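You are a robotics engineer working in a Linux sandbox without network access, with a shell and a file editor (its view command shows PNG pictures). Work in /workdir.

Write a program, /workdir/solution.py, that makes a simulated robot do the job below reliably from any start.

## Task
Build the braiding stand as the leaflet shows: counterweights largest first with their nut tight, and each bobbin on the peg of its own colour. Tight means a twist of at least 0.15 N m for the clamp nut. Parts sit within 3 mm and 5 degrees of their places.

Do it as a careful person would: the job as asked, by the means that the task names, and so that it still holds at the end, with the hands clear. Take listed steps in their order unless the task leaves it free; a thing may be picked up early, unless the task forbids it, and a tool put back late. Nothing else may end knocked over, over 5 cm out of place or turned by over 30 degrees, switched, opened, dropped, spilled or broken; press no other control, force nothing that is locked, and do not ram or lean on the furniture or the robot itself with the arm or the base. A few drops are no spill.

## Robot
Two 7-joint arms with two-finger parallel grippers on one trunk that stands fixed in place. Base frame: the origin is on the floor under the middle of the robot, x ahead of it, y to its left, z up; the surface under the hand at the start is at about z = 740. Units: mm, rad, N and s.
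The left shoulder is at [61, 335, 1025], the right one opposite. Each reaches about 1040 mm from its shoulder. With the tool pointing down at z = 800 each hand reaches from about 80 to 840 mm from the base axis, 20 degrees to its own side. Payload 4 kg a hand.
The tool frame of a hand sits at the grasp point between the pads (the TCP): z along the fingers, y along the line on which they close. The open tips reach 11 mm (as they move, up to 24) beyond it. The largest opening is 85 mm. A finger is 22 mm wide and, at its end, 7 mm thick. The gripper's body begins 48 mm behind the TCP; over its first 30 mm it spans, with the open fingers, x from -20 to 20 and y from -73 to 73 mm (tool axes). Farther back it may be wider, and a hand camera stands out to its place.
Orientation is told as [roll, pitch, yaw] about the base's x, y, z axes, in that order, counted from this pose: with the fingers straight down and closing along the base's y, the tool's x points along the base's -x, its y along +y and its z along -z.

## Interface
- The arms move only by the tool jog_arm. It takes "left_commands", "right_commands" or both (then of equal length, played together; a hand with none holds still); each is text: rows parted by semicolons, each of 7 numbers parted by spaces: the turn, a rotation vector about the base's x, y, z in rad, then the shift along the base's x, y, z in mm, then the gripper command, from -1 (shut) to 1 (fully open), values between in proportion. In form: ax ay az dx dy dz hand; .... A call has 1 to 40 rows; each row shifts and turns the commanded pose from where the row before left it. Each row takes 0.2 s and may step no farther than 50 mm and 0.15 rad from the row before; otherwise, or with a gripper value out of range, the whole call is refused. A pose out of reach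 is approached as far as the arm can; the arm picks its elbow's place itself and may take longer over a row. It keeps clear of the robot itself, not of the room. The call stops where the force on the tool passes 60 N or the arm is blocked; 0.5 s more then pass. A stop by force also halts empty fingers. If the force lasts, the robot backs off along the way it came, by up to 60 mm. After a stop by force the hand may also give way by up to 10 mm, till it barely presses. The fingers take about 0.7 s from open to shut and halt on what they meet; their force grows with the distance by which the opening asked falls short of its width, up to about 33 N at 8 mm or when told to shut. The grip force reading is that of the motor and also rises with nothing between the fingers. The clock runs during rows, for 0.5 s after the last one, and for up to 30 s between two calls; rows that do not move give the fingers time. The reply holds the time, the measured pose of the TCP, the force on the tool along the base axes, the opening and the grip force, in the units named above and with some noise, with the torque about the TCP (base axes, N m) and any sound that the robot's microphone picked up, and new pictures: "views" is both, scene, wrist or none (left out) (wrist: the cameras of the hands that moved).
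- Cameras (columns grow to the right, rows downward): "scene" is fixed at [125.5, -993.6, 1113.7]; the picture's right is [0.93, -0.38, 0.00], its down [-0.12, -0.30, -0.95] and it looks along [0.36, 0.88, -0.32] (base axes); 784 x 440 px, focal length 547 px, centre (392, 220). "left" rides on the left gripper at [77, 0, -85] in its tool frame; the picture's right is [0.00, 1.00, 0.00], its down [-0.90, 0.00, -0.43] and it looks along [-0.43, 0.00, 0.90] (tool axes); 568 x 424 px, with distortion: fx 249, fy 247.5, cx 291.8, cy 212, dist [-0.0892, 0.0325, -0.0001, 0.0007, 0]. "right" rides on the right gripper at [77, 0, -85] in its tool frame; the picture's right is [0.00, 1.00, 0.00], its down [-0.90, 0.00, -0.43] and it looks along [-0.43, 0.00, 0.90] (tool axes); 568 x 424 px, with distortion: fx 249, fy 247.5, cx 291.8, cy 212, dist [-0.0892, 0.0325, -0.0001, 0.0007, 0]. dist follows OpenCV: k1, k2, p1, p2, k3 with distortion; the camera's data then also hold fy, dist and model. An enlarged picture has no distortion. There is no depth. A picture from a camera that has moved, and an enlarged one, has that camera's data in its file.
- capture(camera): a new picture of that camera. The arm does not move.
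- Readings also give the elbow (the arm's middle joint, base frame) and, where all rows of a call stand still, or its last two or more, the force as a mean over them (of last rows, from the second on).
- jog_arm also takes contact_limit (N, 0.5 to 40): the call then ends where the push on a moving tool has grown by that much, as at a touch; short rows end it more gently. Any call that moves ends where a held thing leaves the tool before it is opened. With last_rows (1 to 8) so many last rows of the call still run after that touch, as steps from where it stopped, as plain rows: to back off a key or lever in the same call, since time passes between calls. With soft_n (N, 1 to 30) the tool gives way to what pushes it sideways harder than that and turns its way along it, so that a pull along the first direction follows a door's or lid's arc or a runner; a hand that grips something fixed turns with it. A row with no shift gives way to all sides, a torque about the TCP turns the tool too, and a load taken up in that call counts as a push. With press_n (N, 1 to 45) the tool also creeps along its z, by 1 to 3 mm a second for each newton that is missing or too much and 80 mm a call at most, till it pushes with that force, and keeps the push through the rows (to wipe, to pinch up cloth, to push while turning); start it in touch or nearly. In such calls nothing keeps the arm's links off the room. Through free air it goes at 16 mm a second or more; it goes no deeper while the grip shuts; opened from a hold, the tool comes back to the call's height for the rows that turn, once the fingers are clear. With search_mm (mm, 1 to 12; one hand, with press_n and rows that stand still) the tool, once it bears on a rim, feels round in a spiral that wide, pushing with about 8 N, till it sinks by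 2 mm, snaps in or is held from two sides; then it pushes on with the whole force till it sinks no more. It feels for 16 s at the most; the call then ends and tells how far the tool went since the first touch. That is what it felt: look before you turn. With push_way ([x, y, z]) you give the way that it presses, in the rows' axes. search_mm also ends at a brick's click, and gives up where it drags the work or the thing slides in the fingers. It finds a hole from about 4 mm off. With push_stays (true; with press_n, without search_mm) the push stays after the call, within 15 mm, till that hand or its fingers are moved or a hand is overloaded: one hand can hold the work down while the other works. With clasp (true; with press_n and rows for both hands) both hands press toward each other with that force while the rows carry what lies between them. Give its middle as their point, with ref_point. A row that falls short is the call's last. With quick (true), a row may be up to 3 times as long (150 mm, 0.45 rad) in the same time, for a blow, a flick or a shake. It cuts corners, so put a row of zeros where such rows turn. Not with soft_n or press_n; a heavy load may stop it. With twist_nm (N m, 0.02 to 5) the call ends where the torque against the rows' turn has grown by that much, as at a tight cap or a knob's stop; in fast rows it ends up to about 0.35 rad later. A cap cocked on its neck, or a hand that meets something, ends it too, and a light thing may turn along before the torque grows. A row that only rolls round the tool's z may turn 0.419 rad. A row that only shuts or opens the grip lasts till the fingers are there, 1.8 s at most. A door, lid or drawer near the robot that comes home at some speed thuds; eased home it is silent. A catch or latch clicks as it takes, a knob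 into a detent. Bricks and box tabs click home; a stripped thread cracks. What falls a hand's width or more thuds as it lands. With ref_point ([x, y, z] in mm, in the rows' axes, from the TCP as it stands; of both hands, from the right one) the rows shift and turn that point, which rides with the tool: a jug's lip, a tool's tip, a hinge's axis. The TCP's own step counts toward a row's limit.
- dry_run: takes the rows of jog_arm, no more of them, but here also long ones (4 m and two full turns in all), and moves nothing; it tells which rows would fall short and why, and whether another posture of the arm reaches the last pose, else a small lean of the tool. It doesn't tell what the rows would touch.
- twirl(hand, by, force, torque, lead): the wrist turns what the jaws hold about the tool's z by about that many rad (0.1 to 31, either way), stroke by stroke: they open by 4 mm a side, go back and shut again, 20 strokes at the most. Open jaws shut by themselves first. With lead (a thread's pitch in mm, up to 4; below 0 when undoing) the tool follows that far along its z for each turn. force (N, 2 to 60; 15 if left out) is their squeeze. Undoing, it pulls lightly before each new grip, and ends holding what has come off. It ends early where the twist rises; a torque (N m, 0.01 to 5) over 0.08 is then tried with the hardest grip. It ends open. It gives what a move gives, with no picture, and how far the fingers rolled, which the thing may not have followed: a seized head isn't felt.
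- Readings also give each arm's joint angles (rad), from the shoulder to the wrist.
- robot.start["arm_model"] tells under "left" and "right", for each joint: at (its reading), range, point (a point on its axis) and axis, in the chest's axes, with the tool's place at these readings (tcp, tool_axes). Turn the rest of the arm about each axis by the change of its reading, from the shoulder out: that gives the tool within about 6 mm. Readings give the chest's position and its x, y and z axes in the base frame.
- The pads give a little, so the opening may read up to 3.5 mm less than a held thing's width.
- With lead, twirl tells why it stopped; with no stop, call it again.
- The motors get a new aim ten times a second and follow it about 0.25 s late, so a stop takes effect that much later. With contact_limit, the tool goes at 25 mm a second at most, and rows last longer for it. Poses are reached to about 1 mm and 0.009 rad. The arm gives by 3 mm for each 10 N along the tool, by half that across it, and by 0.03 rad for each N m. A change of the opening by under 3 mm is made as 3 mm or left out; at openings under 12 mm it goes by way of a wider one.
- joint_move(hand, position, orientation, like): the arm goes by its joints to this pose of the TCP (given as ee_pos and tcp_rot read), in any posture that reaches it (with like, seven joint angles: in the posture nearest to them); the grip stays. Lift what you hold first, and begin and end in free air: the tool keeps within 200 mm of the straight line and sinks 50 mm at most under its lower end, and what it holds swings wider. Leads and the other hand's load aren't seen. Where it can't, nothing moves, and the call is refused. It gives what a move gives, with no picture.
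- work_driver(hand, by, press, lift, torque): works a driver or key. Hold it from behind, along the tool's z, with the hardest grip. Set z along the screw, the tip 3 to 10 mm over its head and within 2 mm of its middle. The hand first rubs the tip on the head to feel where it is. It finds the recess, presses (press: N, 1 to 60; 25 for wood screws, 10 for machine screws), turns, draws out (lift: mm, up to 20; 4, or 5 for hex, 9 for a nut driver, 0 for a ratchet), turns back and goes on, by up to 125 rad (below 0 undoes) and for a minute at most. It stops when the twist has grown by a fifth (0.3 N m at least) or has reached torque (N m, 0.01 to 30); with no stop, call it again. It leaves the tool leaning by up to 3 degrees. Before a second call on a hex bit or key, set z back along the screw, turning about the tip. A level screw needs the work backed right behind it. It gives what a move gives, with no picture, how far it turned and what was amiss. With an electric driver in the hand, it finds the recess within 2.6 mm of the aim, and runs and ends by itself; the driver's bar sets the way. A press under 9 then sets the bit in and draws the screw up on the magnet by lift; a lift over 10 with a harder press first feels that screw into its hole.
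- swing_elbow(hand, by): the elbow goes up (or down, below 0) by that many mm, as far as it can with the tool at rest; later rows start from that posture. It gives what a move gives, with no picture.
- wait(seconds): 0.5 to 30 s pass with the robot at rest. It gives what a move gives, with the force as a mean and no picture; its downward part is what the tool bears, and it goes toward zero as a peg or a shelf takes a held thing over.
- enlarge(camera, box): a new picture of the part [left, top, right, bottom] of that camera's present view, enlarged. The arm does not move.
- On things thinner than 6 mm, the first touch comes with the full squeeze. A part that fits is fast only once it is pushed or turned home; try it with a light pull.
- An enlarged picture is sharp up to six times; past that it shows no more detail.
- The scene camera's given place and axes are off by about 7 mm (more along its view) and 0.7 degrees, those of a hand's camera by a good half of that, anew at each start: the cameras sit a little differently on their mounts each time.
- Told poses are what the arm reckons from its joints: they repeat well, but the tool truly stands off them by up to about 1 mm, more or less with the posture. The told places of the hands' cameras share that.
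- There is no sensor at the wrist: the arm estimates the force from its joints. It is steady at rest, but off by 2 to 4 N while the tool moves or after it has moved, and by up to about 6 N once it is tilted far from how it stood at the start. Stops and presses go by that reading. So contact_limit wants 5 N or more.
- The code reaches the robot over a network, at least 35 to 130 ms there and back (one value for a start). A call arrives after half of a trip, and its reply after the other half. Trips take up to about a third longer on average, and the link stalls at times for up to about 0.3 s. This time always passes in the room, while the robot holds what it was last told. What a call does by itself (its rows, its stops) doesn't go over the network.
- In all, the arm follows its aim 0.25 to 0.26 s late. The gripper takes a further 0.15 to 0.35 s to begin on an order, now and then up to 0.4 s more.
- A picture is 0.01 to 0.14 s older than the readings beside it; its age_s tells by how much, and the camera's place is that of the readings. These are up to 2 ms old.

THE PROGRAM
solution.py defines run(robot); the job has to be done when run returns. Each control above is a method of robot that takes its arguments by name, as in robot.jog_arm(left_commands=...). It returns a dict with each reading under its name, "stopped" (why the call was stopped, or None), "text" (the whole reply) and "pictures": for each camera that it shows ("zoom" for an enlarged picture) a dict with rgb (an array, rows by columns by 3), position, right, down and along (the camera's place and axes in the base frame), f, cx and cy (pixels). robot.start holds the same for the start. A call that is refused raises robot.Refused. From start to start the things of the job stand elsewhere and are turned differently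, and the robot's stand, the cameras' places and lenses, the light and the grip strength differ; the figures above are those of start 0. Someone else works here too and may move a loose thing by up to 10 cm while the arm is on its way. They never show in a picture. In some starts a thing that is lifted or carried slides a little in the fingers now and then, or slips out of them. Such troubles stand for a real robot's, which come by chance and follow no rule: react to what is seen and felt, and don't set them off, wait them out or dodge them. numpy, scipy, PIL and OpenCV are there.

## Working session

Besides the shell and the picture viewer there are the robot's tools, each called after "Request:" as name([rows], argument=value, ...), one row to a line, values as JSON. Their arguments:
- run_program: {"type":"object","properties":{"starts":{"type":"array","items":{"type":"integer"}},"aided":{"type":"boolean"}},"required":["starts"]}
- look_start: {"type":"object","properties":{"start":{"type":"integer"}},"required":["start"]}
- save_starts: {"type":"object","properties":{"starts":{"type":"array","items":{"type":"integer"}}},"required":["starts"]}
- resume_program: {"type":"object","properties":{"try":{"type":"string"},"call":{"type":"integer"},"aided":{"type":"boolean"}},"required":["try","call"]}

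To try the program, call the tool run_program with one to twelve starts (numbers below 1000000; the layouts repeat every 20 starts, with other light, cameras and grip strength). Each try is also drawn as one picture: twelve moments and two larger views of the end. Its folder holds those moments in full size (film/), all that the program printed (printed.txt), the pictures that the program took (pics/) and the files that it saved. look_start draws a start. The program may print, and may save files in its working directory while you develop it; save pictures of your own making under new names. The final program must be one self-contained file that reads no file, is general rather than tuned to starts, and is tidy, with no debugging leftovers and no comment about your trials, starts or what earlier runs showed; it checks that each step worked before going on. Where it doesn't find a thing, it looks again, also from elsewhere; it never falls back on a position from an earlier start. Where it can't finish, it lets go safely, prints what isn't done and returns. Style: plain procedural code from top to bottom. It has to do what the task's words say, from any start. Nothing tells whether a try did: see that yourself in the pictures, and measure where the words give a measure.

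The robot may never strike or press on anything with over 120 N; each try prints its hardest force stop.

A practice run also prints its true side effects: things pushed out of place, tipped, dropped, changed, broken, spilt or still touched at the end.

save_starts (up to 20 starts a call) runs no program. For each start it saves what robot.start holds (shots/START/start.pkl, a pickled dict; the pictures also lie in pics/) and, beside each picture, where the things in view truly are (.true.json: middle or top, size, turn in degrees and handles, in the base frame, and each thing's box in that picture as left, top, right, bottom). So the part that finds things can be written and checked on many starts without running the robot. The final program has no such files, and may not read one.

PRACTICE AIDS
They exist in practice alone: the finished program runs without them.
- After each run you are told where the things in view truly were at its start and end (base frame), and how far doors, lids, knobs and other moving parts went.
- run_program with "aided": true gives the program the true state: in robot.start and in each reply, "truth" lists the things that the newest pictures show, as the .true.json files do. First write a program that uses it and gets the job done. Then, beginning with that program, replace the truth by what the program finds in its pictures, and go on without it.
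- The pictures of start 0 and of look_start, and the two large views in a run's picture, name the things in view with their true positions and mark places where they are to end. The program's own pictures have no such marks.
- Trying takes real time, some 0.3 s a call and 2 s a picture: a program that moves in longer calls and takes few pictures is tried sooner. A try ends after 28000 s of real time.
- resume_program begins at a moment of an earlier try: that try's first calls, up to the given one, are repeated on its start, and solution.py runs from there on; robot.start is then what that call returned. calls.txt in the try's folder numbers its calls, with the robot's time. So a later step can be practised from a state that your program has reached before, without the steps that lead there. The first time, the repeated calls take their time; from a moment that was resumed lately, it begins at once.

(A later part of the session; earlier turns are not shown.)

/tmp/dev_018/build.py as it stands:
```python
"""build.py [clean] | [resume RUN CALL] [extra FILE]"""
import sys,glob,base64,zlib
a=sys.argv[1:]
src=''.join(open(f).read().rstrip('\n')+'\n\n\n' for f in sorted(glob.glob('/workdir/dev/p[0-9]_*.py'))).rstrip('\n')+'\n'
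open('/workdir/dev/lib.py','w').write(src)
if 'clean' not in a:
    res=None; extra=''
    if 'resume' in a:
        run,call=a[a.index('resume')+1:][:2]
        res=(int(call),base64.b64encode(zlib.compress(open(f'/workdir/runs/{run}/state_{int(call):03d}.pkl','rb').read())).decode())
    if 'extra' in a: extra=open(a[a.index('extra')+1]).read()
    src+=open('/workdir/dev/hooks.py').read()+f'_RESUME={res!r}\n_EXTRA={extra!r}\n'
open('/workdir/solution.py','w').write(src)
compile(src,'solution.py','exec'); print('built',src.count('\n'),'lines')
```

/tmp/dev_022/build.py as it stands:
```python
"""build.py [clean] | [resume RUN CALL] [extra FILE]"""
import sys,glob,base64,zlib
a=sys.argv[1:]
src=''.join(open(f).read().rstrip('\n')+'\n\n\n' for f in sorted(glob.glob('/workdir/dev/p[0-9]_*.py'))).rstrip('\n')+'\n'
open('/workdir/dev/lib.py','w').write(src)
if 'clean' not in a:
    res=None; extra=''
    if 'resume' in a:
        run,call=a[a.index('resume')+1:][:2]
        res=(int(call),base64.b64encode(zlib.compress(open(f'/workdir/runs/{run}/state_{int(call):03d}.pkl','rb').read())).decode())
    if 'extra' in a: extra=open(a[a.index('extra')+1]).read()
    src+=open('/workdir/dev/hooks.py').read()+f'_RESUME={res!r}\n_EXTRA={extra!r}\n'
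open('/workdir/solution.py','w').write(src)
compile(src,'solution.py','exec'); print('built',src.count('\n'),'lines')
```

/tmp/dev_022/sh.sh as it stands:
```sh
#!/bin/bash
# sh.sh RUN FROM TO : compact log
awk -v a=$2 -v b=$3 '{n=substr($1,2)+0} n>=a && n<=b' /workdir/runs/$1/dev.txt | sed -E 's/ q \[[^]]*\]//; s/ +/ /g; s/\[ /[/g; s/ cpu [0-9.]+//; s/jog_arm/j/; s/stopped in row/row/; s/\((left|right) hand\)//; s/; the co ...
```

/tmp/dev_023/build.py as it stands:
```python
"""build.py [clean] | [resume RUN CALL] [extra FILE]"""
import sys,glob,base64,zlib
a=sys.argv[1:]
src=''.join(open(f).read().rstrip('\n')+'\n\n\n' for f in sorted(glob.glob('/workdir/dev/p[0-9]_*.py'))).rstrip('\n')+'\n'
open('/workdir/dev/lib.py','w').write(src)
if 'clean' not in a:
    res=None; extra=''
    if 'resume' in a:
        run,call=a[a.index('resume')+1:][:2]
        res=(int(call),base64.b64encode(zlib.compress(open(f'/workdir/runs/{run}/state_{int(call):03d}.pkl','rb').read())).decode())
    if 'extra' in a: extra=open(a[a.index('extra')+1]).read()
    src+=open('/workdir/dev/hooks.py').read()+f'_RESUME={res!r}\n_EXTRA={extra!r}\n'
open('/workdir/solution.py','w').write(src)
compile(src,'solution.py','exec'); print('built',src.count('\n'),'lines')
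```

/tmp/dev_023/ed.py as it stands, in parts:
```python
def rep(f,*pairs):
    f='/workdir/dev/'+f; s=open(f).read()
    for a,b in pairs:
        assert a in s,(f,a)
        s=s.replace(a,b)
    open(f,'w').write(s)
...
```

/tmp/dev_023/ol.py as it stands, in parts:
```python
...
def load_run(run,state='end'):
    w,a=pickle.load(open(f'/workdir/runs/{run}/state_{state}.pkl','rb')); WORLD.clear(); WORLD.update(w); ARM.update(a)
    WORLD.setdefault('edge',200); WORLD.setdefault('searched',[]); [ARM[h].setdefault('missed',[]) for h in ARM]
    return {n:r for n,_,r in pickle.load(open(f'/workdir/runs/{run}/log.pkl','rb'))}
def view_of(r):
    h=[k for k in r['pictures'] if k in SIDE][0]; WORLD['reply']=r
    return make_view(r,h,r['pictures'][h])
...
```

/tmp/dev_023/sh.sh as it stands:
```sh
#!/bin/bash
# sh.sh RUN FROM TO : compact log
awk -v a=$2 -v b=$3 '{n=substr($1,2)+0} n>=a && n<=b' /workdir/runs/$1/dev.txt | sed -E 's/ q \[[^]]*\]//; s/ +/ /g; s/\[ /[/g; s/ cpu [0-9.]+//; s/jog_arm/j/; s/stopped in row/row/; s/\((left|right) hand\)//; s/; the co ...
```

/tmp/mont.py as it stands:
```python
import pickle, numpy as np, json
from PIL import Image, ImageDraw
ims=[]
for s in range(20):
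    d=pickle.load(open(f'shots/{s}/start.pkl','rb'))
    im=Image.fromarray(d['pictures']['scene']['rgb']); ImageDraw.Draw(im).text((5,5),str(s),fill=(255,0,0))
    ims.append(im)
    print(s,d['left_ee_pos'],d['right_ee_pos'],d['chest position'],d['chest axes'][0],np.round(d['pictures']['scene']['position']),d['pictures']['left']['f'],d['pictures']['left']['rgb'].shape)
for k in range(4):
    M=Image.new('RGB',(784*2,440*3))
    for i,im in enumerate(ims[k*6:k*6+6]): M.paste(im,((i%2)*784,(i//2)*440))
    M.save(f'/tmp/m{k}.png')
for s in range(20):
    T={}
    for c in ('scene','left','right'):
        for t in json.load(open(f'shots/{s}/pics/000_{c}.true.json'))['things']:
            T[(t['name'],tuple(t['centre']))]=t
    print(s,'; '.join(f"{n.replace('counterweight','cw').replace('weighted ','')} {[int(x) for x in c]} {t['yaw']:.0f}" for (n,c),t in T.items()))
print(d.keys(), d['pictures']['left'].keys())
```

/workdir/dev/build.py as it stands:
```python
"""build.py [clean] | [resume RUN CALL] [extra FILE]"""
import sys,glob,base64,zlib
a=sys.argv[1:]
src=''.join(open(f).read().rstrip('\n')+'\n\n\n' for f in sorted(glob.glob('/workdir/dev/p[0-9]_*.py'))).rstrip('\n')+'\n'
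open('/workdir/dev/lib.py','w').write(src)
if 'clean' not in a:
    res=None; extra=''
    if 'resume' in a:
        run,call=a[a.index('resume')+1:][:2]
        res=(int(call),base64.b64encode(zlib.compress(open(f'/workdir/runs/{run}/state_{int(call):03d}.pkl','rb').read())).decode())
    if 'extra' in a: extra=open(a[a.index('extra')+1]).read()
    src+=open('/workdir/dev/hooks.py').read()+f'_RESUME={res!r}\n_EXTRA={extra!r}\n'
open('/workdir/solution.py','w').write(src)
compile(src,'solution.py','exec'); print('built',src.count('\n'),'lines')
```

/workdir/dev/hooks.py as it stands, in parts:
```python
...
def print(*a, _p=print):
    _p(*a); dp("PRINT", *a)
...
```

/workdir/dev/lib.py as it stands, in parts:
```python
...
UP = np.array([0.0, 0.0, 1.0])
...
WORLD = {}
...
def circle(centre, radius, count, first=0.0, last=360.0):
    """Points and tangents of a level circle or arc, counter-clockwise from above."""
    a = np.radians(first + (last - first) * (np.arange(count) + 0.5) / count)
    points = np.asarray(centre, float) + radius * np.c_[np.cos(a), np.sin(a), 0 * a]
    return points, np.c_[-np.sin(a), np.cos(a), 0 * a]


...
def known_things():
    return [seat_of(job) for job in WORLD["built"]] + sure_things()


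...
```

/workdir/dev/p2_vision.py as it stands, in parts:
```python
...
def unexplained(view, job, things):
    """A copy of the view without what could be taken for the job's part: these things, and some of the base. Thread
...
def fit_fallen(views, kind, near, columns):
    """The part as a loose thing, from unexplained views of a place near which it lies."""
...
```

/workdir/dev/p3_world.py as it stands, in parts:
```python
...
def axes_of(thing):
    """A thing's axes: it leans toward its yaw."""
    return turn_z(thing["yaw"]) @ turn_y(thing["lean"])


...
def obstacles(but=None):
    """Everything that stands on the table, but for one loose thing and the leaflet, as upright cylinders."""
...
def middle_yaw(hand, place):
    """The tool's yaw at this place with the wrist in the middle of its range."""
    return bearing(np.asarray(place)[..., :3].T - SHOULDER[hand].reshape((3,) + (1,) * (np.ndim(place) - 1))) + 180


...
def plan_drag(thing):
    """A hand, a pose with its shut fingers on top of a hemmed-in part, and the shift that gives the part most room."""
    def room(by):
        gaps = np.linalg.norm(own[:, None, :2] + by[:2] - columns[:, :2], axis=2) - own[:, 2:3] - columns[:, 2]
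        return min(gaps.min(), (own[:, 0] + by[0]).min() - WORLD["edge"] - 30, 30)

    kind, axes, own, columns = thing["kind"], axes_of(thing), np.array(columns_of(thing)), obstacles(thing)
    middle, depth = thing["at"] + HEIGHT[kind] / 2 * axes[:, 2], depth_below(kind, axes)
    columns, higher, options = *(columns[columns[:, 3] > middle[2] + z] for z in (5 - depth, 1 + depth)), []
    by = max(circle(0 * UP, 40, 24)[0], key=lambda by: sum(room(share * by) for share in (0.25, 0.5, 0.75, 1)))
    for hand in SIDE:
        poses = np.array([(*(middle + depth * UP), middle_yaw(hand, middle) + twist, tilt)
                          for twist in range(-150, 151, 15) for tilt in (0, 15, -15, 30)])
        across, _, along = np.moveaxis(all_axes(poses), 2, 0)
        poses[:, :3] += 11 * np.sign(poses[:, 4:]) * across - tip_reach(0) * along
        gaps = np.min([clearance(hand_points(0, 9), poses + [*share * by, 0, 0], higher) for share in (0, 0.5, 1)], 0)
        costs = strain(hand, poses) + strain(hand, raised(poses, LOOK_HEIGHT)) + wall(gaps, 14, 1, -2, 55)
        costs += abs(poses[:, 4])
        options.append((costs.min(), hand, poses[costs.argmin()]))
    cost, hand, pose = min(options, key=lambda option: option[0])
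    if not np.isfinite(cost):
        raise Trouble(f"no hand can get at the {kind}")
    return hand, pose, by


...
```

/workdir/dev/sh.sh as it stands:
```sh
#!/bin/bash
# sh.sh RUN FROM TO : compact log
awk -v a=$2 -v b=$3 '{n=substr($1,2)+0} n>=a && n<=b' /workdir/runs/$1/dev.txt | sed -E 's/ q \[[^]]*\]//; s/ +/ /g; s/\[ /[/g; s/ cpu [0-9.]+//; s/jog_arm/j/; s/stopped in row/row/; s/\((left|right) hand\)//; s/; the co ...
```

```bash
cd /workdir; dev/sh.sh 024_start9 135 220 190
```

```text
[135] ==== STEP leg 4
[137] j r 15 [489.7 -500.8 1084.2] F [3.3 -1.2 -0.1] gap 85.1 
[139] j l 4 [440.8 330.7 1084.7] F [0.5 -1.8 0.4] gap 20.9 
[140] stray [[575.0, -76.0, 755.0]]
[140] look at [575.3 -75.8 755. ] left [555.8 -60.2 879.1 141.4 0. ]
[140] route 2 [1084.7 879.1]
[142] j l 14 [556. -59.6 879.8] F [0.2 -2.6 3.1] gap 85.1 
[143] stray [[586.0, -146.0, 755.0], [493.0, -11.0, 755.0], [412.0, 10.0, 755.0]]
[143] look at [586.4 -146.2 755. ] left [485.9 -177.9 825.1 197.5 45. ]
[145] j l 9 [485.8 -178.3 824.8] F [-2. 0.9 0.8] gap 85.1 
[146] FALLEN leg mid [657.1 -150.8 834.2] yaw 95 lean 17 score 0.00
[146] look at [586.4 -146.2 755. ] right [622. -245.4 825.1 289.7 45. ]
[146] route 3 [1085. 1085. 1085.]
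[148] j l 22 [490.7 500.5 1084.3] F [-1.3 -2.4 0.4] gap 85.1 
[150] j r 17 [623. -245.2 824.8] F [3.5 -1.5 -0.7] gap 85.1 
[151] FALLEN leg mid [653.6 -115. 911.3] yaw 4 lean 140 score 0.99
[151] plan leg 4 right 140.0 [12.5 0. 50.1] [637.6 -116.2 949.9 184.3 0. ] [510. -514.6 762.5 300. 50. ] cost 49 RELAY
[151] route 3 [1039.9 1039.9 1014.9]
[153] j r 22 [636.8 -116.3 1015.1] F [1.3 0.1 0.7] gap 85.1 
[155] j r 2 [637.5 -116.5 978.2] F [1.8 0. 0.1] gap 27.5 
[156] j r 6 {'cl': 10} [637.5 -116.5 949.8] F [1.6 -1.6 0.4] gap 27.5 
[157] PRINT leg 4: the fingers shut to 0.0 mm on the leg 4
[159] j r 5 [637.8 -116.4 999.9] F [2. 0.5 -1.3] gap 20.9 
[159] look at [474.3 38.7 930. ] right [449.5 16.3 1020.1 222.1 0. ]
[161] j r 5 [449.1 15.8 1019.9] F [2.8 -0.4 0.8] gap 20.9 
[162] base True [506.23, 81.52, 763.91, 0.96] d [-0.35, 0.19, -0.06, -0.06]
[162] fit leg foot [470. 38.3 749.9] d [3.3 -2.1 0. ] rot [-0.2 0.1 0. ] edge 0.19
[162] seated leg 4 False
[162] ==== STEP leg 4
[162] look at [595.9 -119.4 760. ] right [591.8 -121. 966.6 201.9 0. ]
[164] j r 5 [592.8 -120.5 966.7] F [2.8 1.2 0.8] gap 85.1 
[165] stray [[588.0, -149.0, 755.0], [443.0, 60.0, 755.0], [403.0, 86.0, 755.0], [477.0, 66.0, 755.0], [413.0, 8.0, 755.0]]
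[165] look at [588. -149.4 755. ] right [564.4 -157.7 879.1 199.4 0. ]
[167] j r 3 [563.6 -157.2 879.5] F [1.8 0.2 0. ] gap 85.1 
[168] stray [[587.0, -151.0, 755.0], [493.0, -9.0, 755.0], [496.0, 70.0, 755.0]]
[168] look at [587.5 -150.9 755. ] right [518.6 -230.7 825.1 229.2 45. ]
[168] route 2 [878.8 825.1]
[170] j r 10 [518.6 -230.8 824.5] F [4.4 -1. -0.1] gap 85.1 
[171] FALLEN leg mid [589.4 -157.1 750.9] yaw -82 lean 90 score 0.75 TRUE d [-0.4 2.1 -0.9] stand leg tilt 90
[171] DRAG right [589.4 -157.1 785.3 93.6 0. ] [-37. -15.3 0. ]
[171] route 3 [990.3 990.3 850.3]
[173] j r 27 [589. -156.3 851.2] F [2.6 0.6 1.2] gap 85.1 
[176] j r 4 [589.5 -157.2 796.4] F [3. 1.5 -0.2] gap 0.0 
[177] j r 9 {'cl': 6} [590.2 -157.6 783.4] F [2.1 -0.8 0.1] gap 0.0 row 8 : TOUCH
[178] j r 15 {'press_n': 5, 'push_way': [0, 0, -1], 'soft_n': 10} [553. -172.7 766.3] F [4.1 -0.1 0.1] gap 0.0 
[179] j r 8 [552.9 -172.5 831.8] F [0.3 -0.6 -2.4] gap 0.0 
[179] look at [552.9 -172.5 760. ] right [551.5 -168.3 966.6 108.2 0. ]
[181] j r 3 [552.1 -169.3 966.5] F [3.2 0.1 -0.9] gap 0.0 
[182] stray [[446.0, 76.0, 755.0], [576.0, -117.0, 755.0], [591.0, 111.0, 755.0], [426.0, 174.0, 755.0], [580.0, 166.0, 755.0], [595.0, -233.0, 755.0], [416.0, 9.0, 755.0], [480.0, 67.0, 755
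[182] look at [446.3 75.8 755. ] right [422.3 68.6 879.1 196.8 0. ]
[184] j r 11 [421.9 67.9 877.8] F [2.3 -1.2 0.5] gap 85.1 
[185] stray [[568.0, -85.0, 755.0]]
[185] look at [576.4 -116.8 755. ] right [551.6 -113.7 879.1 172.9 0. ]
[187] j r 5 [551.7 -113.5 878.3] F [1.7 -1.4 -0.9] gap 85.1 
[188] stray [[579.0, -134.0, 755.0], [476.0, 84.0, 755.0], [496.0, 72.0, 755.0], [626.0, 85.0, 755.0]]
[188] look at [579.5 -134.1 755. ] right [475.3 -117.9 825.1 171.1 45. ]
[190] j r 6 [475.3 -118. 825.5] F [3.3 -1.7 -0.4] gap 85.1 
[191] FALLEN leg mid [639.3 -145.3 889.1] yaw 113 lean 28 score 0.29
[191] look at [579.5 -134.1 755. ] right [582.3 -141.6 881.4 111.1 -15. ]
[193] j r 11 [582.3 -141.2 881.3] F [3.3 -1.4 0.6] gap 85.1 
[194] FALLEN leg mid [514. -200.8 896. ] yaw -156 lean 128 score 0.00
[194] look at [590.7 110.8 755. ] right [609.1 7. 825.1 280. 45. ]
[196] j r 22 [609.1 5.6 824.3] F [4.8 -2. -1.1] gap 85.1 
[197] stray [[439.0, 30.0, 755.0]]
[197] look at [552.9 -172.5 760. ] right [537.5 -125.8 960.7 288.2 -15. ]
[199] j r 8 [537.8 -125.3 961.7] F [0.8 -2.8 -0.9] gap 85.1 
[200] stray [[579.0, -135.0, 755.0]]
[200] look at [579. -134.7 755. ] right [588. -158. 879.1 291.1 0. ]
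[202] j r 3 [587.8 -158.4 878.7] F [2. -1.5 -0.2] gap 85.1 
[203] stray [[580.0, -134.0, 755.0]]
[203] look at [579.6 -134.3 755. ] right [582.5 -141.7 881.4 111.1 -15. ]
[203] route 3 [881.4 881.4 881.4]
[205] j r 25 [582.3 -141.7 881.9] F [3.5 -0.5 -0.7] gap 85.1 
[206] FALLEN leg mid [556.9 -18.8 829.8] yaw -92 lean 25 score 0.15
[206] look at [579.6 -134.3 755. ] right [584.6 -128.1 881.4 231.1 -15. ]
[206] route 3 [881.9 881.9 881.4]
[208] j r 19 [584.3 -127.4 881.9] F [1.9 -0.2 0.8] gap 85.1 
[209] FALLEN leg mid [607.3 -41.8 831.2] yaw -36 lean 22 score 0.66
[209] plan leg 4 right 15.0 [3.2 0. 147.1] [622.6 -52.9 885.1 144.1 -7.5] [471.3 40.8 897. 146. 15. ] cost 10
[209] route 4 [950.1 950.1 950.1 950.1]
[211] j r 18 [622.4 -53.1 949.2] F [0.9 -1.5 -0.7] gap 85.1 
[213] j r 2 [622.5 -52.3 913.7] F [2.6 -3.9 -0.6] gap 28.4 
[214] j r 6 {'cl': 10} [622.8 -53.4 884.7] F [2.7 -1.3 -0.3] gap 28.4 
[215] PRINT leg 4: the fingers shut to 0.0 mm on the leg 4
[217] j r 5 [622.4 -53.1 934.6] F [1.4 -0.4 -2.6] gap 20.9 
[217] look at [473.9 39. 929.9] right [442.1 49.3 1020.1 162.1 0. ]
[219] j r 5 [441.4 48.7 1020.3] F [3.2 -1.2 -0.1] gap 20.9 
[220] base True [506.2, 81.65, 763.9, 1.0] d [-0.03, 0.13, -0.01, 0.04]
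[220] fit leg foot [470.4 36.7 749.9] d [2.7 3.4 0. ] rot [-0.2 0.1 0. ] edge 0.21
[220] seated leg 4 False
[220] ==== STEP leg 4
[220] look at [579.4 -21.7 760. ] right [575.6 -19.5 966.6 151.1 0. ]
```

```bash
cd /workdir; dev/sh.sh 024_start9 220 260 190 | head -70; grep -n "def unexplained" -A 150 dev/p2_vision.py
```

```text
[220] base True [506.2, 81.65, 763.9, 1.0] d [-0.03, 0.13, -0.01, 0.04]
[220] fit leg foot [470.4 36.7 749.9] d [2.7 3.4 0. ] rot [-0.2 0.1 0. ] edge 0.21
[220] seated leg 4 False
[220] ==== STEP leg 4
[220] look at [579.4 -21.7 760. ] right [575.6 -19.5 966.6 151.1 0. ]
[222] j r 4 [576.4 -19.9 966.1] F [1.8 -1.2 -1.2] gap 84.8 
[223] stray [[583.0, -156.0, 755.0], [444.0, 67.0, 755.0], [399.0, 83.0, 755.0], [414.0, 7.0, 755.0]]
[223] look at [399.3 82.6 755. ] right [395.4 57.9 879.1 260.9 0. ]
[223] route 2 [966.3 879.1]
[225] j r 17 [394.2 59.2 878.6] F [2.2 -0.9 0.6] gap 84.8 
[226] stray []
[226] look at [414. 7.1 755. ] right [396. -10.3 879.1 224. 0. ]
[228] j r 5 [396.3 -11.1 878.9] F [1.9 -0.4 -0.1] gap 84.8 
[229] stray [[574.0, -117.0, 755.0]]
[229] look at [444.4 66.6 755. ] right [420.4 59.6 879.1 196.2 0. ]
[231] j r 4 [420.1 59.7 879.1] F [1.6 -1.5 -1. ] gap 84.8 
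[232] stray [[570.0, -88.0, 755.0]]
[232] look at [579.4 -21.7 760. ] right [430.3 -24.5 903. 181.1 45. ]
[234] j r 6 [429.8 -24.3 902.8] F [2. -1.6 -2. ] gap 84.8 
[235] stray [[580.0, -155.0, 755.0]]
[235] look at [580.2 -154.6 755. ] right [555.7 -149.9 879.1 169.1 0. ]
[237] j r 6 [556. -150.6 879.3] F [0.3 -2.5 0.4] gap 84.8 
[238] stray [[583.0, -156.0, 755.0]]
[238] look at [582.6 -155.9 755. ] right [479.1 -135.7 825.1 168.9 45. ]
[240] j r 6 [479.6 -135.7 825.8] F [4. -3.3 0.3] gap 84.8 
[241] FALLEN leg mid [582.5 -158.5 751.8] yaw -82 lean 89 score 0.87 TRUE d [0.5 -1.5 -1.8] stand leg tilt 90
[241] DRAG right [582.5 -158.5 787.2 93.7 0. ] [-31.7 -24.4 0. ]
[243] j r 11 [582.2 -158.6 852.2] F [1.9 -1. -1.1] gap 84.8 
[246] j r 4 [582.6 -157.8 798.2] F [0.7 -2.1 0.5] gap 0.0 
[247] j r 9 {'cl': 6} [584. -158.2 783.5] F [-0.3 -1.3 0.2] gap 0.0 row 9 : TOUCH
[248] j r 15 {'press_n': 5, 'push_way': [0, 0, -1], 'soft_n': 10} [551.6 -181.6 763.8] F [1.9 -0.9 3.8] gap 0.0 
[249] j r 8 [551.5 -181.8 827.3] F [1.4 -2.2 -2.1] gap 0.0 
[249] look at [551.5 -181.8 760. ] right [550.2 -177.6 966.6 107.3 0. ]
[251] j r 3 [550.5 -178.2 966.9] F [0.9 -1.2 -1.3] gap 0.0 
[252] stray [[586.0, -163.0, 755.0], [446.0, 73.0, 755.0], [588.0, 127.0, 755.0], [424.0, 172.0, 755.0], [416.0, 11.0, 755.0]]
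[252] look at [424.2 171.9 755. ] left [401.4 182.2 879.1 155.8 0. ]
[254] j r 8 [491. -499.5 1084.5] F [1.1 -0.1 -1.3] gap 85.1 
[256] j l 9 [401.6 182.1 879.5] F [-1.6 -1.4 0.7] gap 85.1 
[257] stray []
[257] look at [588.3 126.8 755. ] left [522.7 209.4 825.1 128.5 45. ]
[257] route 3 [904.3 904.3 825.1]
[259] j l 12 [523.1 210.1 825.3] F [0.6 -1.6 1.4] gap 85.1 
[260] stray [[393.0, 70.0, 755.0]]
[260] look at [415.6 10.7 755. ] left [408.1 34.5 879.1 107.6 0. ]
[260] route 3 [969.1 969.1 879.1]
518:def unexplained(view, job, things):
519-    """A copy of the view without what could be taken for the job's part: these things, and some of the base. Thread
520-    shows plainly against the top, on which a bobbin may have landed."""
521-    view, name = with_grid(view), telling_material(job)
522-    view["trays"] = [thing for thing in things if thing["kind"] == "top" and job["kind"] == "bobbin"]
523-    for thing in things:
524-        if thing["kind"] == "rack" and name == "black":
525-            box = np.vstack([patch(-112, 112, -27, 27, z, 300) for z in (0, RACK_HEIGHT)])
526-            hide(view, placed_at([*thing["at"][:2], thing["yaw"]], box))
527-        elif thing["kind"] != "rack" and not any(thing is tray for tray in view["trays"]):
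528-            hide_part(view, thing["kind"], thing["at"], axes_of(thing))
529-    for colour in PATCHES:
530-        foot = on_base(*peg_place(colour))
531-        hide(view, np.vstack([circle(foot + z * UP, 4, 8)[0] for z in (0, PEG_HEIGHT)]))
532-    alike, bare = copy_of(view), copy_of(view)
533-    for tray in view["trays"]:
534-        hide_part(bare, "top", tray["at"], axes_of(tray))
535-    if name == "walnut":
536-        hide(alike, np.vstack([circle(on_base(0, 0, z), BASE_RADIUS, 40)[0] for z in (0, -BASE_HEIGHT)]))
537-    elif name == "black":
538-        for place in LEG_PLACES:
539-            hide(alike, circle(on_base(*place), 7, 12)[0])
540-    for colour in {"brass": ("yellow", "orange"), job["label"] + " thread": (job["label"],)}.get(name, ()):
541-        hide(alike, circle(on_base(*peg_place(colour)), PATCH_RADIUS, 24)[0])
542-    body, telling = material(bare, MADE_OF[job["kind"]]), material(alike, name)
543-    doubt = material(view, name) - telling
544-    view["shares"][name] = telling
545-    view["evidence"] = np.dstack([2 * body - bare["free"], 2 * telling + doubt - view["free"], view["free"] - doubt])
546-    return view
547-
548-
549-def stray_places(view, job):
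550-    """Where an unexplained view shows patches of the part's material on the table or the base, the largest first."""
551-    kind = job["kind"]
552-    score = plan_share(view, telling_material(job), 15, ring(0, 0.55 * min(RADIUS[kind], HEIGHT[kind], 14)))
553-    grounded = plan_share(view, "table", 15, ring(RADIUS[kind] + 12, RADIUS[kind] + 42), 0.3) > 0.35
554-    for middle in [WORLD["base"]] + [tray["at"] for tray in view["trays"]]:
555-        grounded |= np.linalg.norm(view["grid"] - middle[:2], axis=2) < BASE_RADIUS + 20
556-    grounded &= view["grid"][..., 0] > WORLD["edge"]
557-    count, blobs = cv2.connectedComponents(cv2.dilate(np.uint8(score > 0.6), np.ones((5, 5), np.uint8)))
558-    least, most = {"leg": (150, 5000), "top": (500, 20000), "nut": (45, 900)}.get(kind, (45, 2500))
559-    cells = [view["grid"][blobs == k] for k in range(1, count) if grounded[blobs == k].mean() > 0.5]
560-    return [np.array([*blob.mean(0), WORLD["table"] + 15])
561-            for blob in sorted(cells, key=len, reverse=True) if least < len(blob) < most]
562-
563-
564-def overlap(views, kind, middles, axes):
565-    """For each pose of a part: how much of the unexplained views speaks for it, less what speaks against it, and how
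566-    much of them it covers, which counts for half of its size at least."""
567-    points, areas = facets(kind)
568-    channel = (abs(points[:, 2]) < HEIGHT[kind] / 2 - FLANGE_HEIGHT) | (kind != "bobbin")
569-    places, normals = middles[:, None] + points @ axes.transpose(0, 2, 1), areas @ axes.transpose(0, 2, 1)
570-    merit, covered, whole = 0.0, 0.0, 0.0
571-    for view in views:
572-        rays = view["origin"] - places
573-        sizes = np.maximum((normals * rays).sum(-1), 0) / np.linalg.norm(rays, axis=-1) ** 3
574-        evidence = sample(view["evidence"], project(view, places))
575-        merit = merit + (sizes * np.where(channel, evidence[..., 1], evidence[..., 0])).sum(1)
576-        covered, whole = covered + (sizes * evidence[..., 2]).sum(1), whole + sizes.sum(1)
577-    return merit, np.maximum(covered, whole / 2)
578-
579-
580-def fallen_poses(kind, numbers):
581-    """For rows of (x, y, root of the height of its lowest point, yaw, lean, roll): a part's middles and axes."""
582-    axes = Rotation.from_euler("ZYX", numbers[:, 3:], degrees=True).as_matrix()
583-    return np.c_[numbers[:, :2], WORLD["table"] + numbers[:, 2] ** 2 + depth_below(kind, axes)], axes
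584-
585-
586-def match_shape(views, kind, low, high):
587-    """The pose within these bounds that covers the part best in the views, and how well (up to 1). What is found
588-    first is also tried turned over."""
589-    def merits(numbers):
590-        return overlap(views, kind, *fallen_poses(kind, numbers))
591-
592-    def evolved(starts):
593-        return differential_evolution(lambda numbers: -merits(numbers.T)[0], list(zip(low, high)), init=starts,
594-                                      maxiter=50, tol=0, polish=False, seed=0, vectorized=True, updating="deferred").x
595-
596-    chance = np.random.default_rng(0)
597-    trials = chance.uniform(low, high, (8, 500, 6))
598-    merit, covered = np.hstack([merits(batch) for batch in trials])
599-    best = evolved(trials.reshape(-1, 6)[np.argsort(-merit - 0.7 * covered)[:70]])
600-    turned = [[*best[:3], wrap(best[3] + 180), 180 - best[4], 0]]
601-    turned = [[*best[:2], 0, best[3], 0, roll] for roll in (0, 90)] if kind == "rail" else turned
602-    options = np.array([evolved(chance.normal(start, [4, 4, 0.7, 8, 8, 8], (30, 6)).clip(low, high))
603-                        for start in [best, *turned]])
604-    merit, covered = merits(options)
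605-    chosen = (merit * (1 - 0.006 * options[:, 2])).argmax()
606-    return options[chosen], merit[chosen] / (covered[chosen] + 0.001)
607-
608-
609-def fit_fallen(views, kind, near, columns):
610-    """The part as a loose thing, from unexplained views of a place near which it lies."""
611-    reach, most_lean = {"leg": (70, 140), "nut": (25, 180), "bobbin": (30, 100)}.get(kind, (40, 55))
612-    tops = columns[np.linalg.norm(columns[:, :2] - near[:2], axis=1) < columns[:, 2] + reach, 3]
613-    highest, most_roll = np.clip(max([*tops - WORLD["table"], 0]), 1, 110), 95 if kind == "rail" else 0.01
614-    numbers, score = match_shape(views, kind, [*(near[:2] - reach), 0, -200, 0, -most_roll],
615-                                 [*(near[:2] + reach), np.sqrt(highest), 200, most_lean, most_roll])
616-    (middle,), _ = fallen_poses(kind, numbers[None])
617-    yaw, lean, roll = numbers[3], numbers[4], abs(numbers[5])
618-    lean = lean if lean > (2.5 if kind == "leg" else 7) or 10 < roll < 60 else 0.0
619-    if kind == "bobbin" and lean > 80 and heading(yaw) @ middle > 0:
620-        yaw, lean = yaw + 180, 180 - lean
621-    axis = turn_z(yaw) @ turn_y(lean)[:, 2]
622-    foot = middle - HEIGHT[kind] / 2 * axis
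623-    if kind == "leg" and lean < 25:
624-        foot += axis * min(WORLD["table"] + 8 - foot[2], 0) / axis[2]
625-    thing = {"kind": kind, "at": foot, "yaw": yaw, "lean": lean, "on edge": roll > 60, "score": score}
626-    under = (np.linalg.norm(columns[:, :2] - middle[:2], axis=1) < columns[:, 2]) & (columns[:, 3] < middle[2])
627-    standing = {**thing, "at": np.array([*middle[:2], max([WORLD["table"], *columns[under, 3]])]), "lean": 0.0}
628-    if kind != "leg" and max(lean, roll) < 25:
629-        places = [standing["at"] for view in views if measure_loose(view, standing)]
630-        if len(places) > 1 and apart(places[0], places[-1]) < 2.5:
631-            return standing
632-    return thing
```

```bash
cd /workdir; cat dev/mont.py; ls runs/024_start9/ | grep fallen | tr '\n' ' '; python3 dev/mont.py 024_start9 151 209
```

```text
"""mont.py RUN pattern... : montage of fit images / N = full log picture of call N"""
import sys,glob,cv2,pickle,numpy as np
run=sys.argv[1]; ims=[]; L=None
for p in sys.argv[2:]:
    if '/' in p: run,p=p.split('/'); L=None
    if p.isdigit():
        L=L or {n:r for n,_,r in pickle.load(open(f'/workdir/runs/{run}/log.pkl','rb'))}
        im=[v for k,v in L[int(p)]['pictures'].items()][0]['rgb'][...,::-1].copy()
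        im=(255*(im/255.)**0.75).astype(np.uint8); ims.append(im)
    else:
        for f in sorted(glob.glob(f'/workdir/runs/{run}/fit_{p}*')): ims.append(cv2.imread(f))
ims=[cv2.resize(i,None,fx=min(1,424/i.shape[0],480/i.shape[1]),fy=min(1,424/i.shape[0],480/i.shape[1]),interpolation=cv2.INTER_AREA) for i in ims]
cols=3 if len(ims)!=4 else 2; rows=[]
for k in range(0,len(ims),cols):
    h=max(i.shape[0] for i in ims[k:k+cols]); rows.append(np.hstack([np.pad(i,((0,h-i.shape[0]),(0,4),(0,0))) for i in ims[k:k+cols]]))
w=max(r.shape[1] for r in rows); cv2.imwrite('/tmp/a.png',np.vstack([np.pad(r,((0,4),(0,w-r.shape[1]),(0,0))) for r in rows]))
fit_146_fallen0.jpg fit_146_fallen1.jpg fit_151_fallen0.jpg fit_151_fallen1.jpg fit_151_fallen2.jpg fit_171_fallen0.jpg fit_171_fallen1.jpg fit_191_fallen0.jpg fit_191_fallen1.jpg fit_194_fallen0.jpg fit_194_fallen1.jpg fit_194_fallen2.jpg fit_206_fallen0.jpg fit_206_fallen1.jpg fit_209_fallen0.jpg fit_209_fallen1.jpg fit_209_fallen2.jpg fit_241_fallen0.jpg fit_241_fallen1.jpg fit_274_fallen0.jpg fit_274_fallen1.jpg fit_291_fallen0.jpg fit_291_fallen1.jpg fit_319_fallen0.jpg fit_319_fallen1.jpg 
```

```bash
cd /workdir; python3 dev/mont.py 024_start9 143 146 151 151_ 171_ 209_
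```

```text
(no output)
```

View /tmp/a.png

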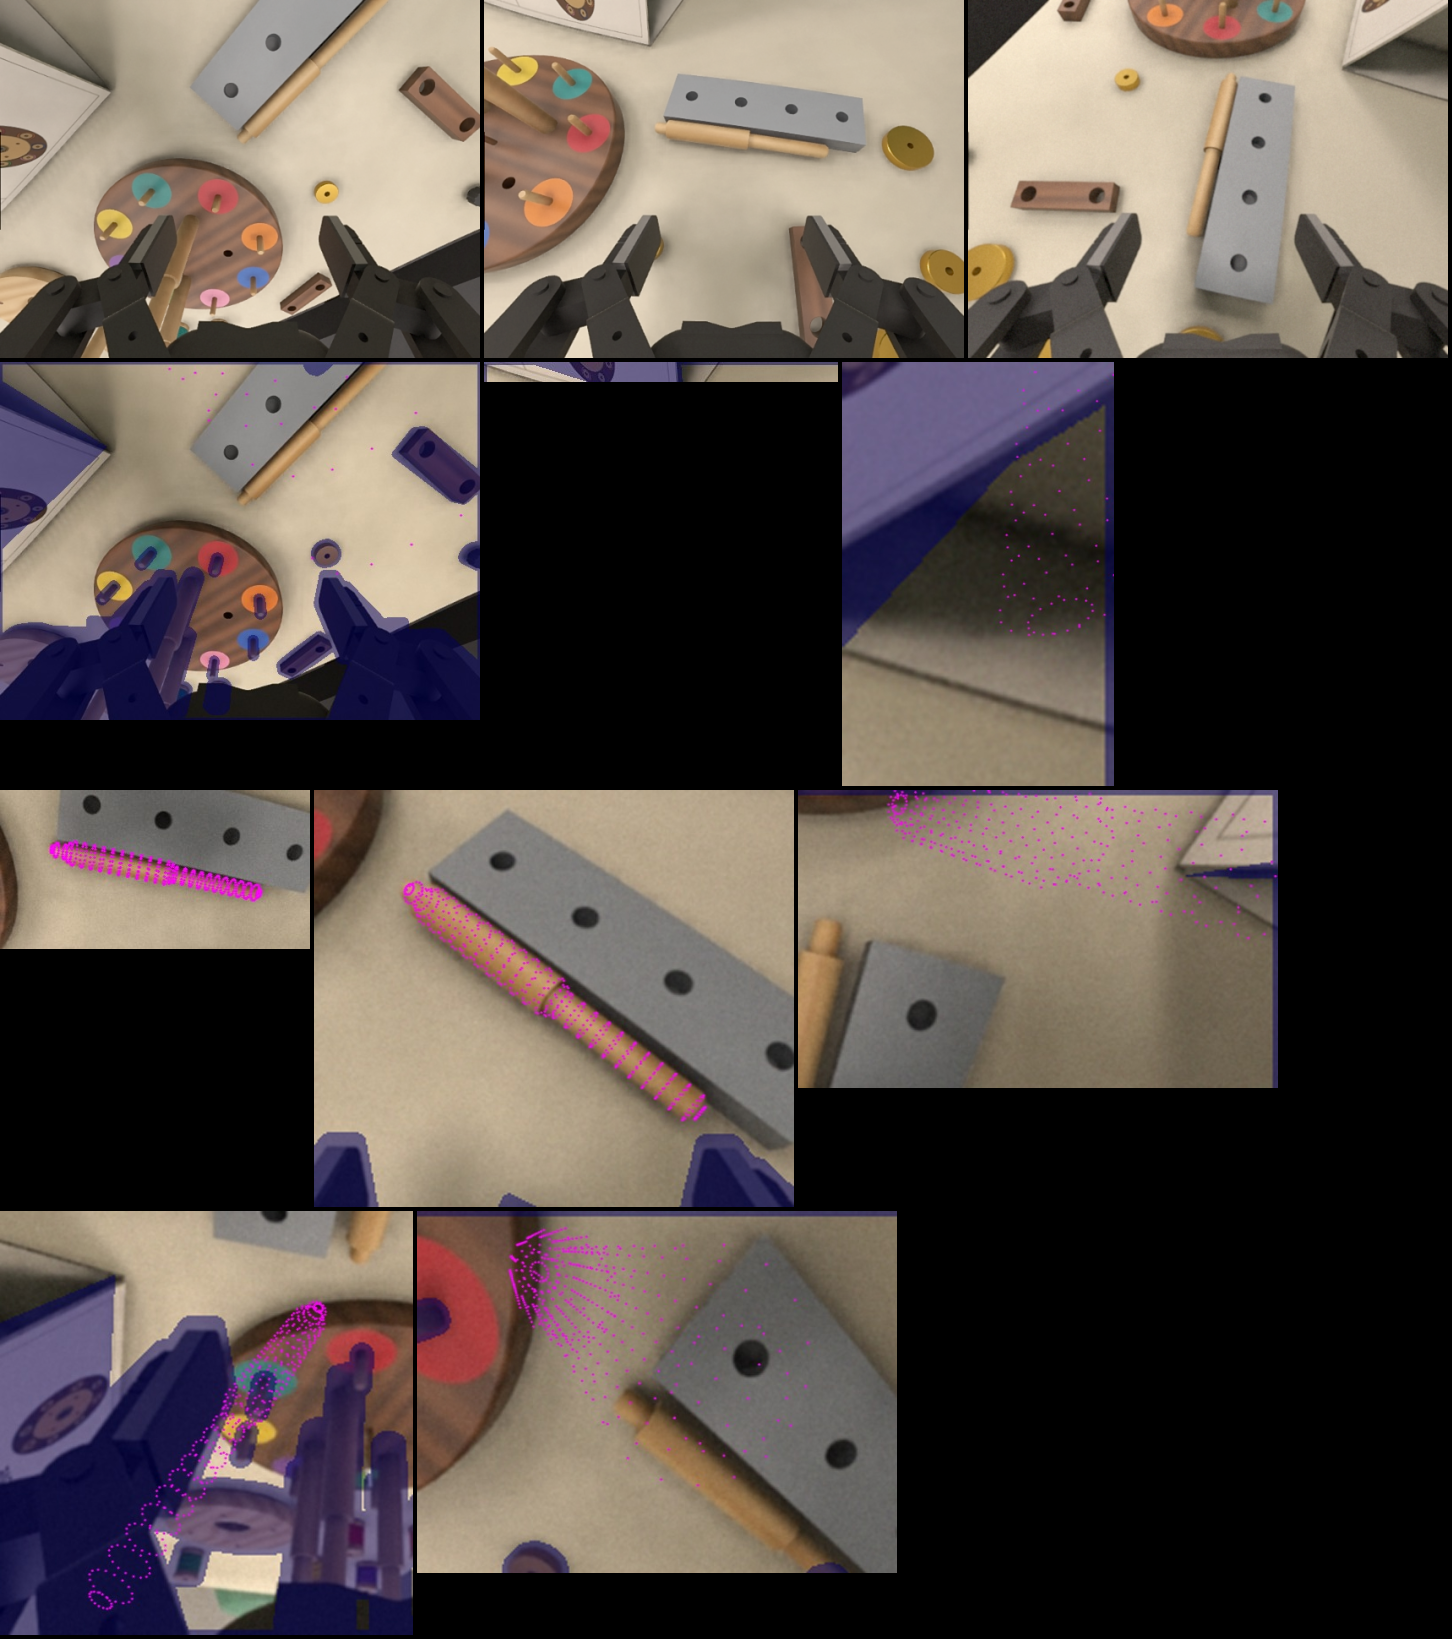

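```bash
cd /workdir; dev/sh.sh 024_start9 261 345 170 | grep -E "FALLEN|DRAG|plan|PRINT|press|STEP|held|lowered"; cat dev/tfall.py; cat dev/ed.py
```

```text
[274] FALLEN leg mid [586.8 -165.9 750.2] yaw -80 lean 90 score 0.91 TRUE d [0.2 -1.1 -0.2] stand leg tilt 90
[274] DRAG right [586.8 -165.9 784.6 92.8 0. ] [-39.7 -5.2 0. ]
[281] j r 15 {'press_n': 5, 'push_way': [0, 0, -1], 'soft_n': 10} [546.8 -171.2 766.1] F [1.7 -1.7 -0.1] gap 0.0 
[291] FALLEN leg mid [577.9 -168.3 752.5] yaw -79 lean 91 score 0.92 TRUE d [1.1 0.3 -2.5] stand leg tilt 90
[291] plan leg 4 right -75.73741685053108 [-17. 0. 32.3] [567.1 -111.9 770.3 280.8 15. ] [647.7 -480. 767. 180. 14.3] cost 156 RELAY
[301] held True SLID [1.8 0. -0.2] lean 91.9 TRUE d [1.6 -0.4 -0.4] tilt 90
[307] ==== STEP leg 4
[319] FALLEN leg mid [589.7 -479.9 750.5] yaw 180 lean 91 score 0.95 TRUE d [0.3 -0.1 -0.5] stand leg tilt 90
[319] plan leg 4 right -38.0 [-15.3 0. 130.3] [549.2 -480.2 765.5 180.4 52.5] [476.9 24. 880.2 101. -38. ] cost 68
[329] held True SLID [-0.7 0. 0.9] lean 1.8 TRUE d [3.3 0.5 0.1] tilt 1
[336] lowered, left 0.8 foot off [1. -0.3 0.8]
[338] ==== STEP rail 1
[338] plan rail 1 left 0 [0. 0. 25.5] [314.8 14.8 765.5 104. 0. ] [505.2 123.7 875.3 181. 0. ] cost 35
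exec(open('/workdir/dev/ol.py').read())
import re,os
def cases(runs):
    for run in runs:
        d='/workdir/runs/'+run; L=None; states=sorted(int(f[-7:-4]) for f in glob.glob(d+'/state_[0-9]*.pkl')); k=0
        lines=open(d+'/dev.txt').read().split('\n'); look=None; last=0
        for l in lines:
            if 'look at' in l: look=np.array(re.search(r'at \[([^]]*)\]',l)[1].split(),float)
            if 'FALLEN' in l and 'TRUE' in l and 'round stand' not in l and float(re.search(r'score (\S+)',l)[1])>0.2:
                n=int(l[1:].split()[0]); st=max(s for s in states if s<=n)
                if run=='021_start0' and n>300: continue
                L=load_run(run,'%03d'%st); mid=np.array(re.search(r'mid \[([^]]*)\]',l)[1].split(),float)
                true=mid+np.array(re.search(r'TRUE d \[([^]]*)\]',l)[1].split(),float); tilt=float(l.split()[-1])
                calls=[c for c in L if st<c<=n]
                for c in calls[:-2]: note_sightings(view_of(L[c]))
                job=WORLD['jobs'][0]
                WORLD['loose']=[t for t in WORLD['loose'] if not (t['kind']==job['kind'] and apart(t['at'],true)<20)]
                views=[unexplained(view_of(L[c]),job,known_things()) for c in calls[-2:]]
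                yield run,n,job,views,look,true,tilt,l
if __name__=='__main__':
  for run,n,job,views,look,true,tilt,l in cases(sys.argv[1:]):
    t0=time.time(); r=fit_fallen(views,job['kind'],look,obstacles())
    mid=r['at']+axes_of(r)[:,2]*HEIGHT[job['kind']]/2
    print(run[-7:],n,job['kind'],'old',re.search(r'yaw.*score \S+',l)[0],'| yaw %.0f lean %.0f (%.0f) score %.2f'%(r['yaw'],r['lean'],tilt,r['score']),(true-mid).round(1),'EDGE'*bool(r['on edge']),'%.0fs'%(time.time()-t0),flush=True)
def rep(f,*pairs):
    f='/workdir/dev/'+f; s=open(f).read()
    for a,b in pairs:
        assert a in s,(f,a)
        s=s.replace(a,b)
    open(f,'w').write(s)
def between(f,a,b,new):
    f='/workdir/dev/'+f; s=open(f).read(); i=s.index(a); j=s.index(b,i) if b else len(s)
    open(f,'w').write(s[:i]+new+s[j:])
```

```bash
cd /workdir; cat > /tmp/e.py <<'EOF'
exec(open('/workdir/dev/ed.py').read())
rep('p2_vision.py',("""        sizes = np.maximum((normals * rays).sum(-1), 0) / np.linalg.norm(rays, axis=-1) ** 3
""","""        sizes = np.maximum((normals * rays).sum(-1), 0) / np.maximum(np.linalg.norm(rays, axis=-1), 160) ** 3
"""))
rep('p3_world.py',("""    by = max(circle(0 * UP, 40, 24)[0],""","""    by = max(circle(0 * UP, 32, 24)[0],"""),
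("""poses = np.array([(*(middle + depth * UP), middle_yaw(hand, middle) + twist, tilt)""","""poses = np.array([(*(middle + depth * UP - by / 4), middle_yaw(hand, middle) + twist, tilt)"""),
('''    """A hand, a pose with its shut fingers on top of a hemmed-in part, and the shift that gives the part most room."""''',
'''    """A hand, a pose with its shut fingers on top of a hemmed-in part, and the shift that gives the part most room.
    The fingers start a little behind its middle, as they run ahead of a part that rolls."""'''))
EOF
python3 /tmp/e.py; python3 dev/build.py; cat > /tmp/t.py <<'EOF'
exec(open('/workdir/dev/ol.py').read())
L=load_run('024_start9','135'); job=WORLD['jobs'][0]
for calls,near in (((143,146),(586,-146)),((143,146,151),(586,-146)),((168,171),(587,-151)),((188,191),(579,-134)),((188,191,194),(579,-134)),((203,206),(579,-134)),((203,206,209),(579,-134))):
    views=[unexplained(view_of(L[c]),job,known_things()) for c in calls]
    r=fit_fallen(views,'leg',np.array([*near,755.]),obstacles())
    print(calls,(r['at']+axes_of(r)[:,2]*90).round(1),round(r['yaw']),round(r['lean']),round(r['score'],2),flush=True)
EOF
python3 /tmp/t.py
```

```text
built 2137 lines
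(143, 146) [ 588.6 -154.3  750.6] -82 90 0.8
(143, 146, 151) [ 663.6 -128.6  836.6] 128 10 0.0
(168, 171) [ 589.4 -157.   750.9] -82 90 0.75
(188, 191) [ 582.4 -158.7  751.8] -81 90 0.86
(188, 191, 194) [ 582.6 -158.1  750.9] -81 89 0.85
(203, 206) [ 583.2 -158.7  750.8] -81 90 0.86
(203, 206, 209) [ 583.1 -158.5  751.1] -81 90 0.8
```

```bash
cd /workdir; cat > /tmp/e.py <<'EOF'
exec(open('/workdir/dev/ed.py').read())
rep('p2_vision.py',("""    trials = chance.uniform(low, high, (8, 500, 6))
""","""    trials = chance.uniform(low, high, (8, 500, 6))
    trials[:3, :, 2], trials[:3, :, 4] = 0, np.minimum(90 * np.round(trials[:3, :, 4] / 90), high[4])
"""),
('''    """The pose within these bounds that covers the part best in the views, and how well (up to 1). What is found
    first is also tried turned over."""''','''    """The pose within these bounds that covers the part best in the views, and how well (up to 1). The search
    begins with many poses flat on the table, and what is found first is also tried turned over."""'''))
EOF
python3 /tmp/e.py; python3 dev/build.py; python3 /tmp/t.py > /tmp/o1 & python3 dev/tfall.py 022_start0 022_start1 022_start13 022_start2 022_start6 023_start10 023_start16 023_start3 023_start4 023_start5 023_start7 > /tmp/o2; wait; cat /tmp/o1 /tmp/o2
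```

```text
built 2138 lines
(143, 146) [ 586.7 -155.   753.7] -83 89 0.78
(143, 146, 151) [ 588.5 -154.4  750.8] -82 89 0.75
(168, 171) [ 589.4 -156.9  750.9] -82 90 0.75
(188, 191) [ 582.4 -158.6  751.9] -81 90 0.86
(188, 191, 194) [ 582.6 -158.   750.8] -81 89 0.85
(203, 206) [ 583.1 -158.5  750.9] -81 90 0.86
(203, 206, 209) [ 583.1 -158.5  751.1] -81 90 0.8
_start0 111 leg old yaw -176 lean 93 score 0.89 | yaw -176 lean 93 (93) score 0.89 [-0.3 -1.  -0.6]  2s
_start0 123 leg old yaw 126 lean 140 score 0.38 | yaw -91 lean 0 (0) score 0.00 [ 20.6 -58.6   2. ]  2s
_start0 408 leg old yaw -139 lean 0 score 0.23 | yaw -66 lean 10 (0) score 0.01 [12.2  5.5  3.3]  2s
_start1 46 leg old yaw 91 lean 86 score 0.93 | yaw 91 lean 86 (86) score 0.93 [-0.1 -0.8 -0.6]  1s
_start1 102 leg old yaw 112 lean 88 score 0.93 | yaw 112 lean 88 (90) score 0.93 [-0.1  0.3 -4.6]  2s
_start1 149 leg old yaw 152 lean 90 score 0.95 | yaw 152 lean 90 (90) score 0.95 [-0.9  0.1 -0.4]  2s
_start1 176 leg old yaw 120 lean 89 score 0.97 | yaw 120 lean 89 (90) score 0.97 [-0.5  1.9 -1.9]  2s
start13 46 leg old yaw 70 lean 76 score 0.95 | yaw 70 lean 76 (79) score 0.95 [-0.4  1.  -4.7]  2s
start13 114 leg old yaw 163 lean 90 score 0.97 | yaw 163 lean 90 (90) score 0.97 [ 2.1 -0.6 -0.7]  2s
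start13 160 leg old yaw 148 lean 87 score 0.96 | yaw 148 lean 87 (87) score 0.96 [ 0.7 -0.5 -1.2]  2s
start13 181 leg old yaw 148 lean 87 score 0.95 | yaw 148 lean 87 (87) score 0.95 [ 0.5 -0.2 -0.8]  2s
start13 204 leg old yaw 148 lean 87 score 0.96 | yaw 148 lean 87 (87) score 0.96 [ 0.5 -0.3 -1.1]  2s
start13 231 leg old yaw 148 lean 87 score 0.96 | yaw 148 lean 87 (87) score 0.96 [-0.5  0.1 -1. ]  2s
start13 288 leg old yaw 148 lean 87 score 0.91 | yaw 148 lean 87 (87) score 0.91 [-0.3  0.4 -1.9]  1s
start13 308 leg old yaw 148 lean 87 score 0.96 | yaw 148 lean 86 (87) score 0.95 [-1.7  1.3 -1.5]  1s
start13 335 leg old yaw 147 lean 87 score 0.96 | yaw 147 lean 87 (87) score 0.96 [ 0.7 -0.4  0.5]  1s
start13 357 leg old yaw 147 lean 87 score 0.96 | yaw 147 lean 87 (87) score 0.96 [ 0.9 -0.3 -0.4]  1s
start13 407 rail old yaw -3 lean 1 score 0.90 | yaw -3 lean 2 (26) score 0.90 [-0.6 -0.2 -1.3]  1s
_start2 46 leg old yaw 109 lean 89 score 0.93 | yaw 109 lean 89 (90) score 0.94 [-0.6  0.8 -1.4]  2s
_start2 107 leg old yaw 141 lean 90 score 0.93 | yaw 141 lean 90 (90) score 0.93 [-0.  -0.1 -0.6]  2s
_start2 137 leg old yaw 141 lean 90 score 0.95 | yaw 141 lean 90 (90) score 0.95 [-0.2  0.3 -0.8]  2s
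_start2 167 leg old yaw 141 lean 90 score 0.95 | yaw 141 lean 90 (90) score 0.95 [-0.1  0.6 -0.5]  2s
_start6 66 leg old yaw 94 lean 88 score 0.93 | yaw 94 lean 89 (90) score 0.93 [-0.4  1.3 -2.1]  2s
_start6 113 leg old yaw 155 lean 96 score 0.96 | yaw 155 lean 95 (96) score 0.97 [-0.9  1.  -0.9]  1s
_start6 154 leg old yaw 107 lean 89 score 0.93 | yaw 107 lean 89 (90) score 0.93 [-0.4  1.2 -1.8]  1s
_start6 178 leg old yaw -180 lean 91 score 0.96 | yaw -180 lean 91 (90) score 0.96 [ 0.5 -0.7 -0.9]  1s
start10 344 bobbin old yaw 84 lean 90 score 0.70 | yaw 84 lean 90 (90) score 0.70 [ 0.5  0.6 -0.3]  1s
start10 450 bobbin old yaw 184 lean 90 score 0.78 | yaw -176 lean 90 (90) score 0.77 [-0.   0.3 -0.2]  1s
start10 581 bobbin old yaw 153 lean 90 score 0.78 | yaw 153 lean 90 (90) score 0.79 [-0.2  0.5 -0.2]  1s
start16 68 large weight old yaw -171 lean 18 score 0.92 | yaw 189 lean 18 (13) score 0.92 [ 0.5  0.7 -2.6]  1s
start16 128 small weight old yaw -67 lean 15 score 0.94 | yaw -66 lean 0 (0) score 0.94 [-0.6  1.3 -0.7]  1s
_start3 48 largest weight old yaw -65 lean 9 score 0.96 | yaw -65 lean 0 (0) score 0.96 [-0.1 -0.9 -0.3]  2s
_start3 105 large weight old yaw -73 lean 11 score 0.97 | yaw -96 lean 0 (0) score 0.96 [-0.1  0.1 -0.3]  1s
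_start3 126 large weight old yaw 98 lean 11 score 0.98 | yaw 98 lean 0 (0) score 0.97 [ 0.1 -0.7 -0.4]  1s
_start5 48 largest weight old yaw -30 lean 10 score 0.98 | yaw -33 lean 0 (0) score 0.98 [ 0.6 -0.5 -0.4]  1s
```

```bash
cd /workdir; cat > dev/x_one.py <<'EOF'
_do0 = do_step; _cnt = [0]
def do_step(robot, job):
    _cnt[0] += 1
    return _cnt[0] <= 1 and _do0(robot, job)
EOF
python3 dev/build.py resume 023_start7 286 extra dev/x_one.py
```

```text
built 2138 lines
```

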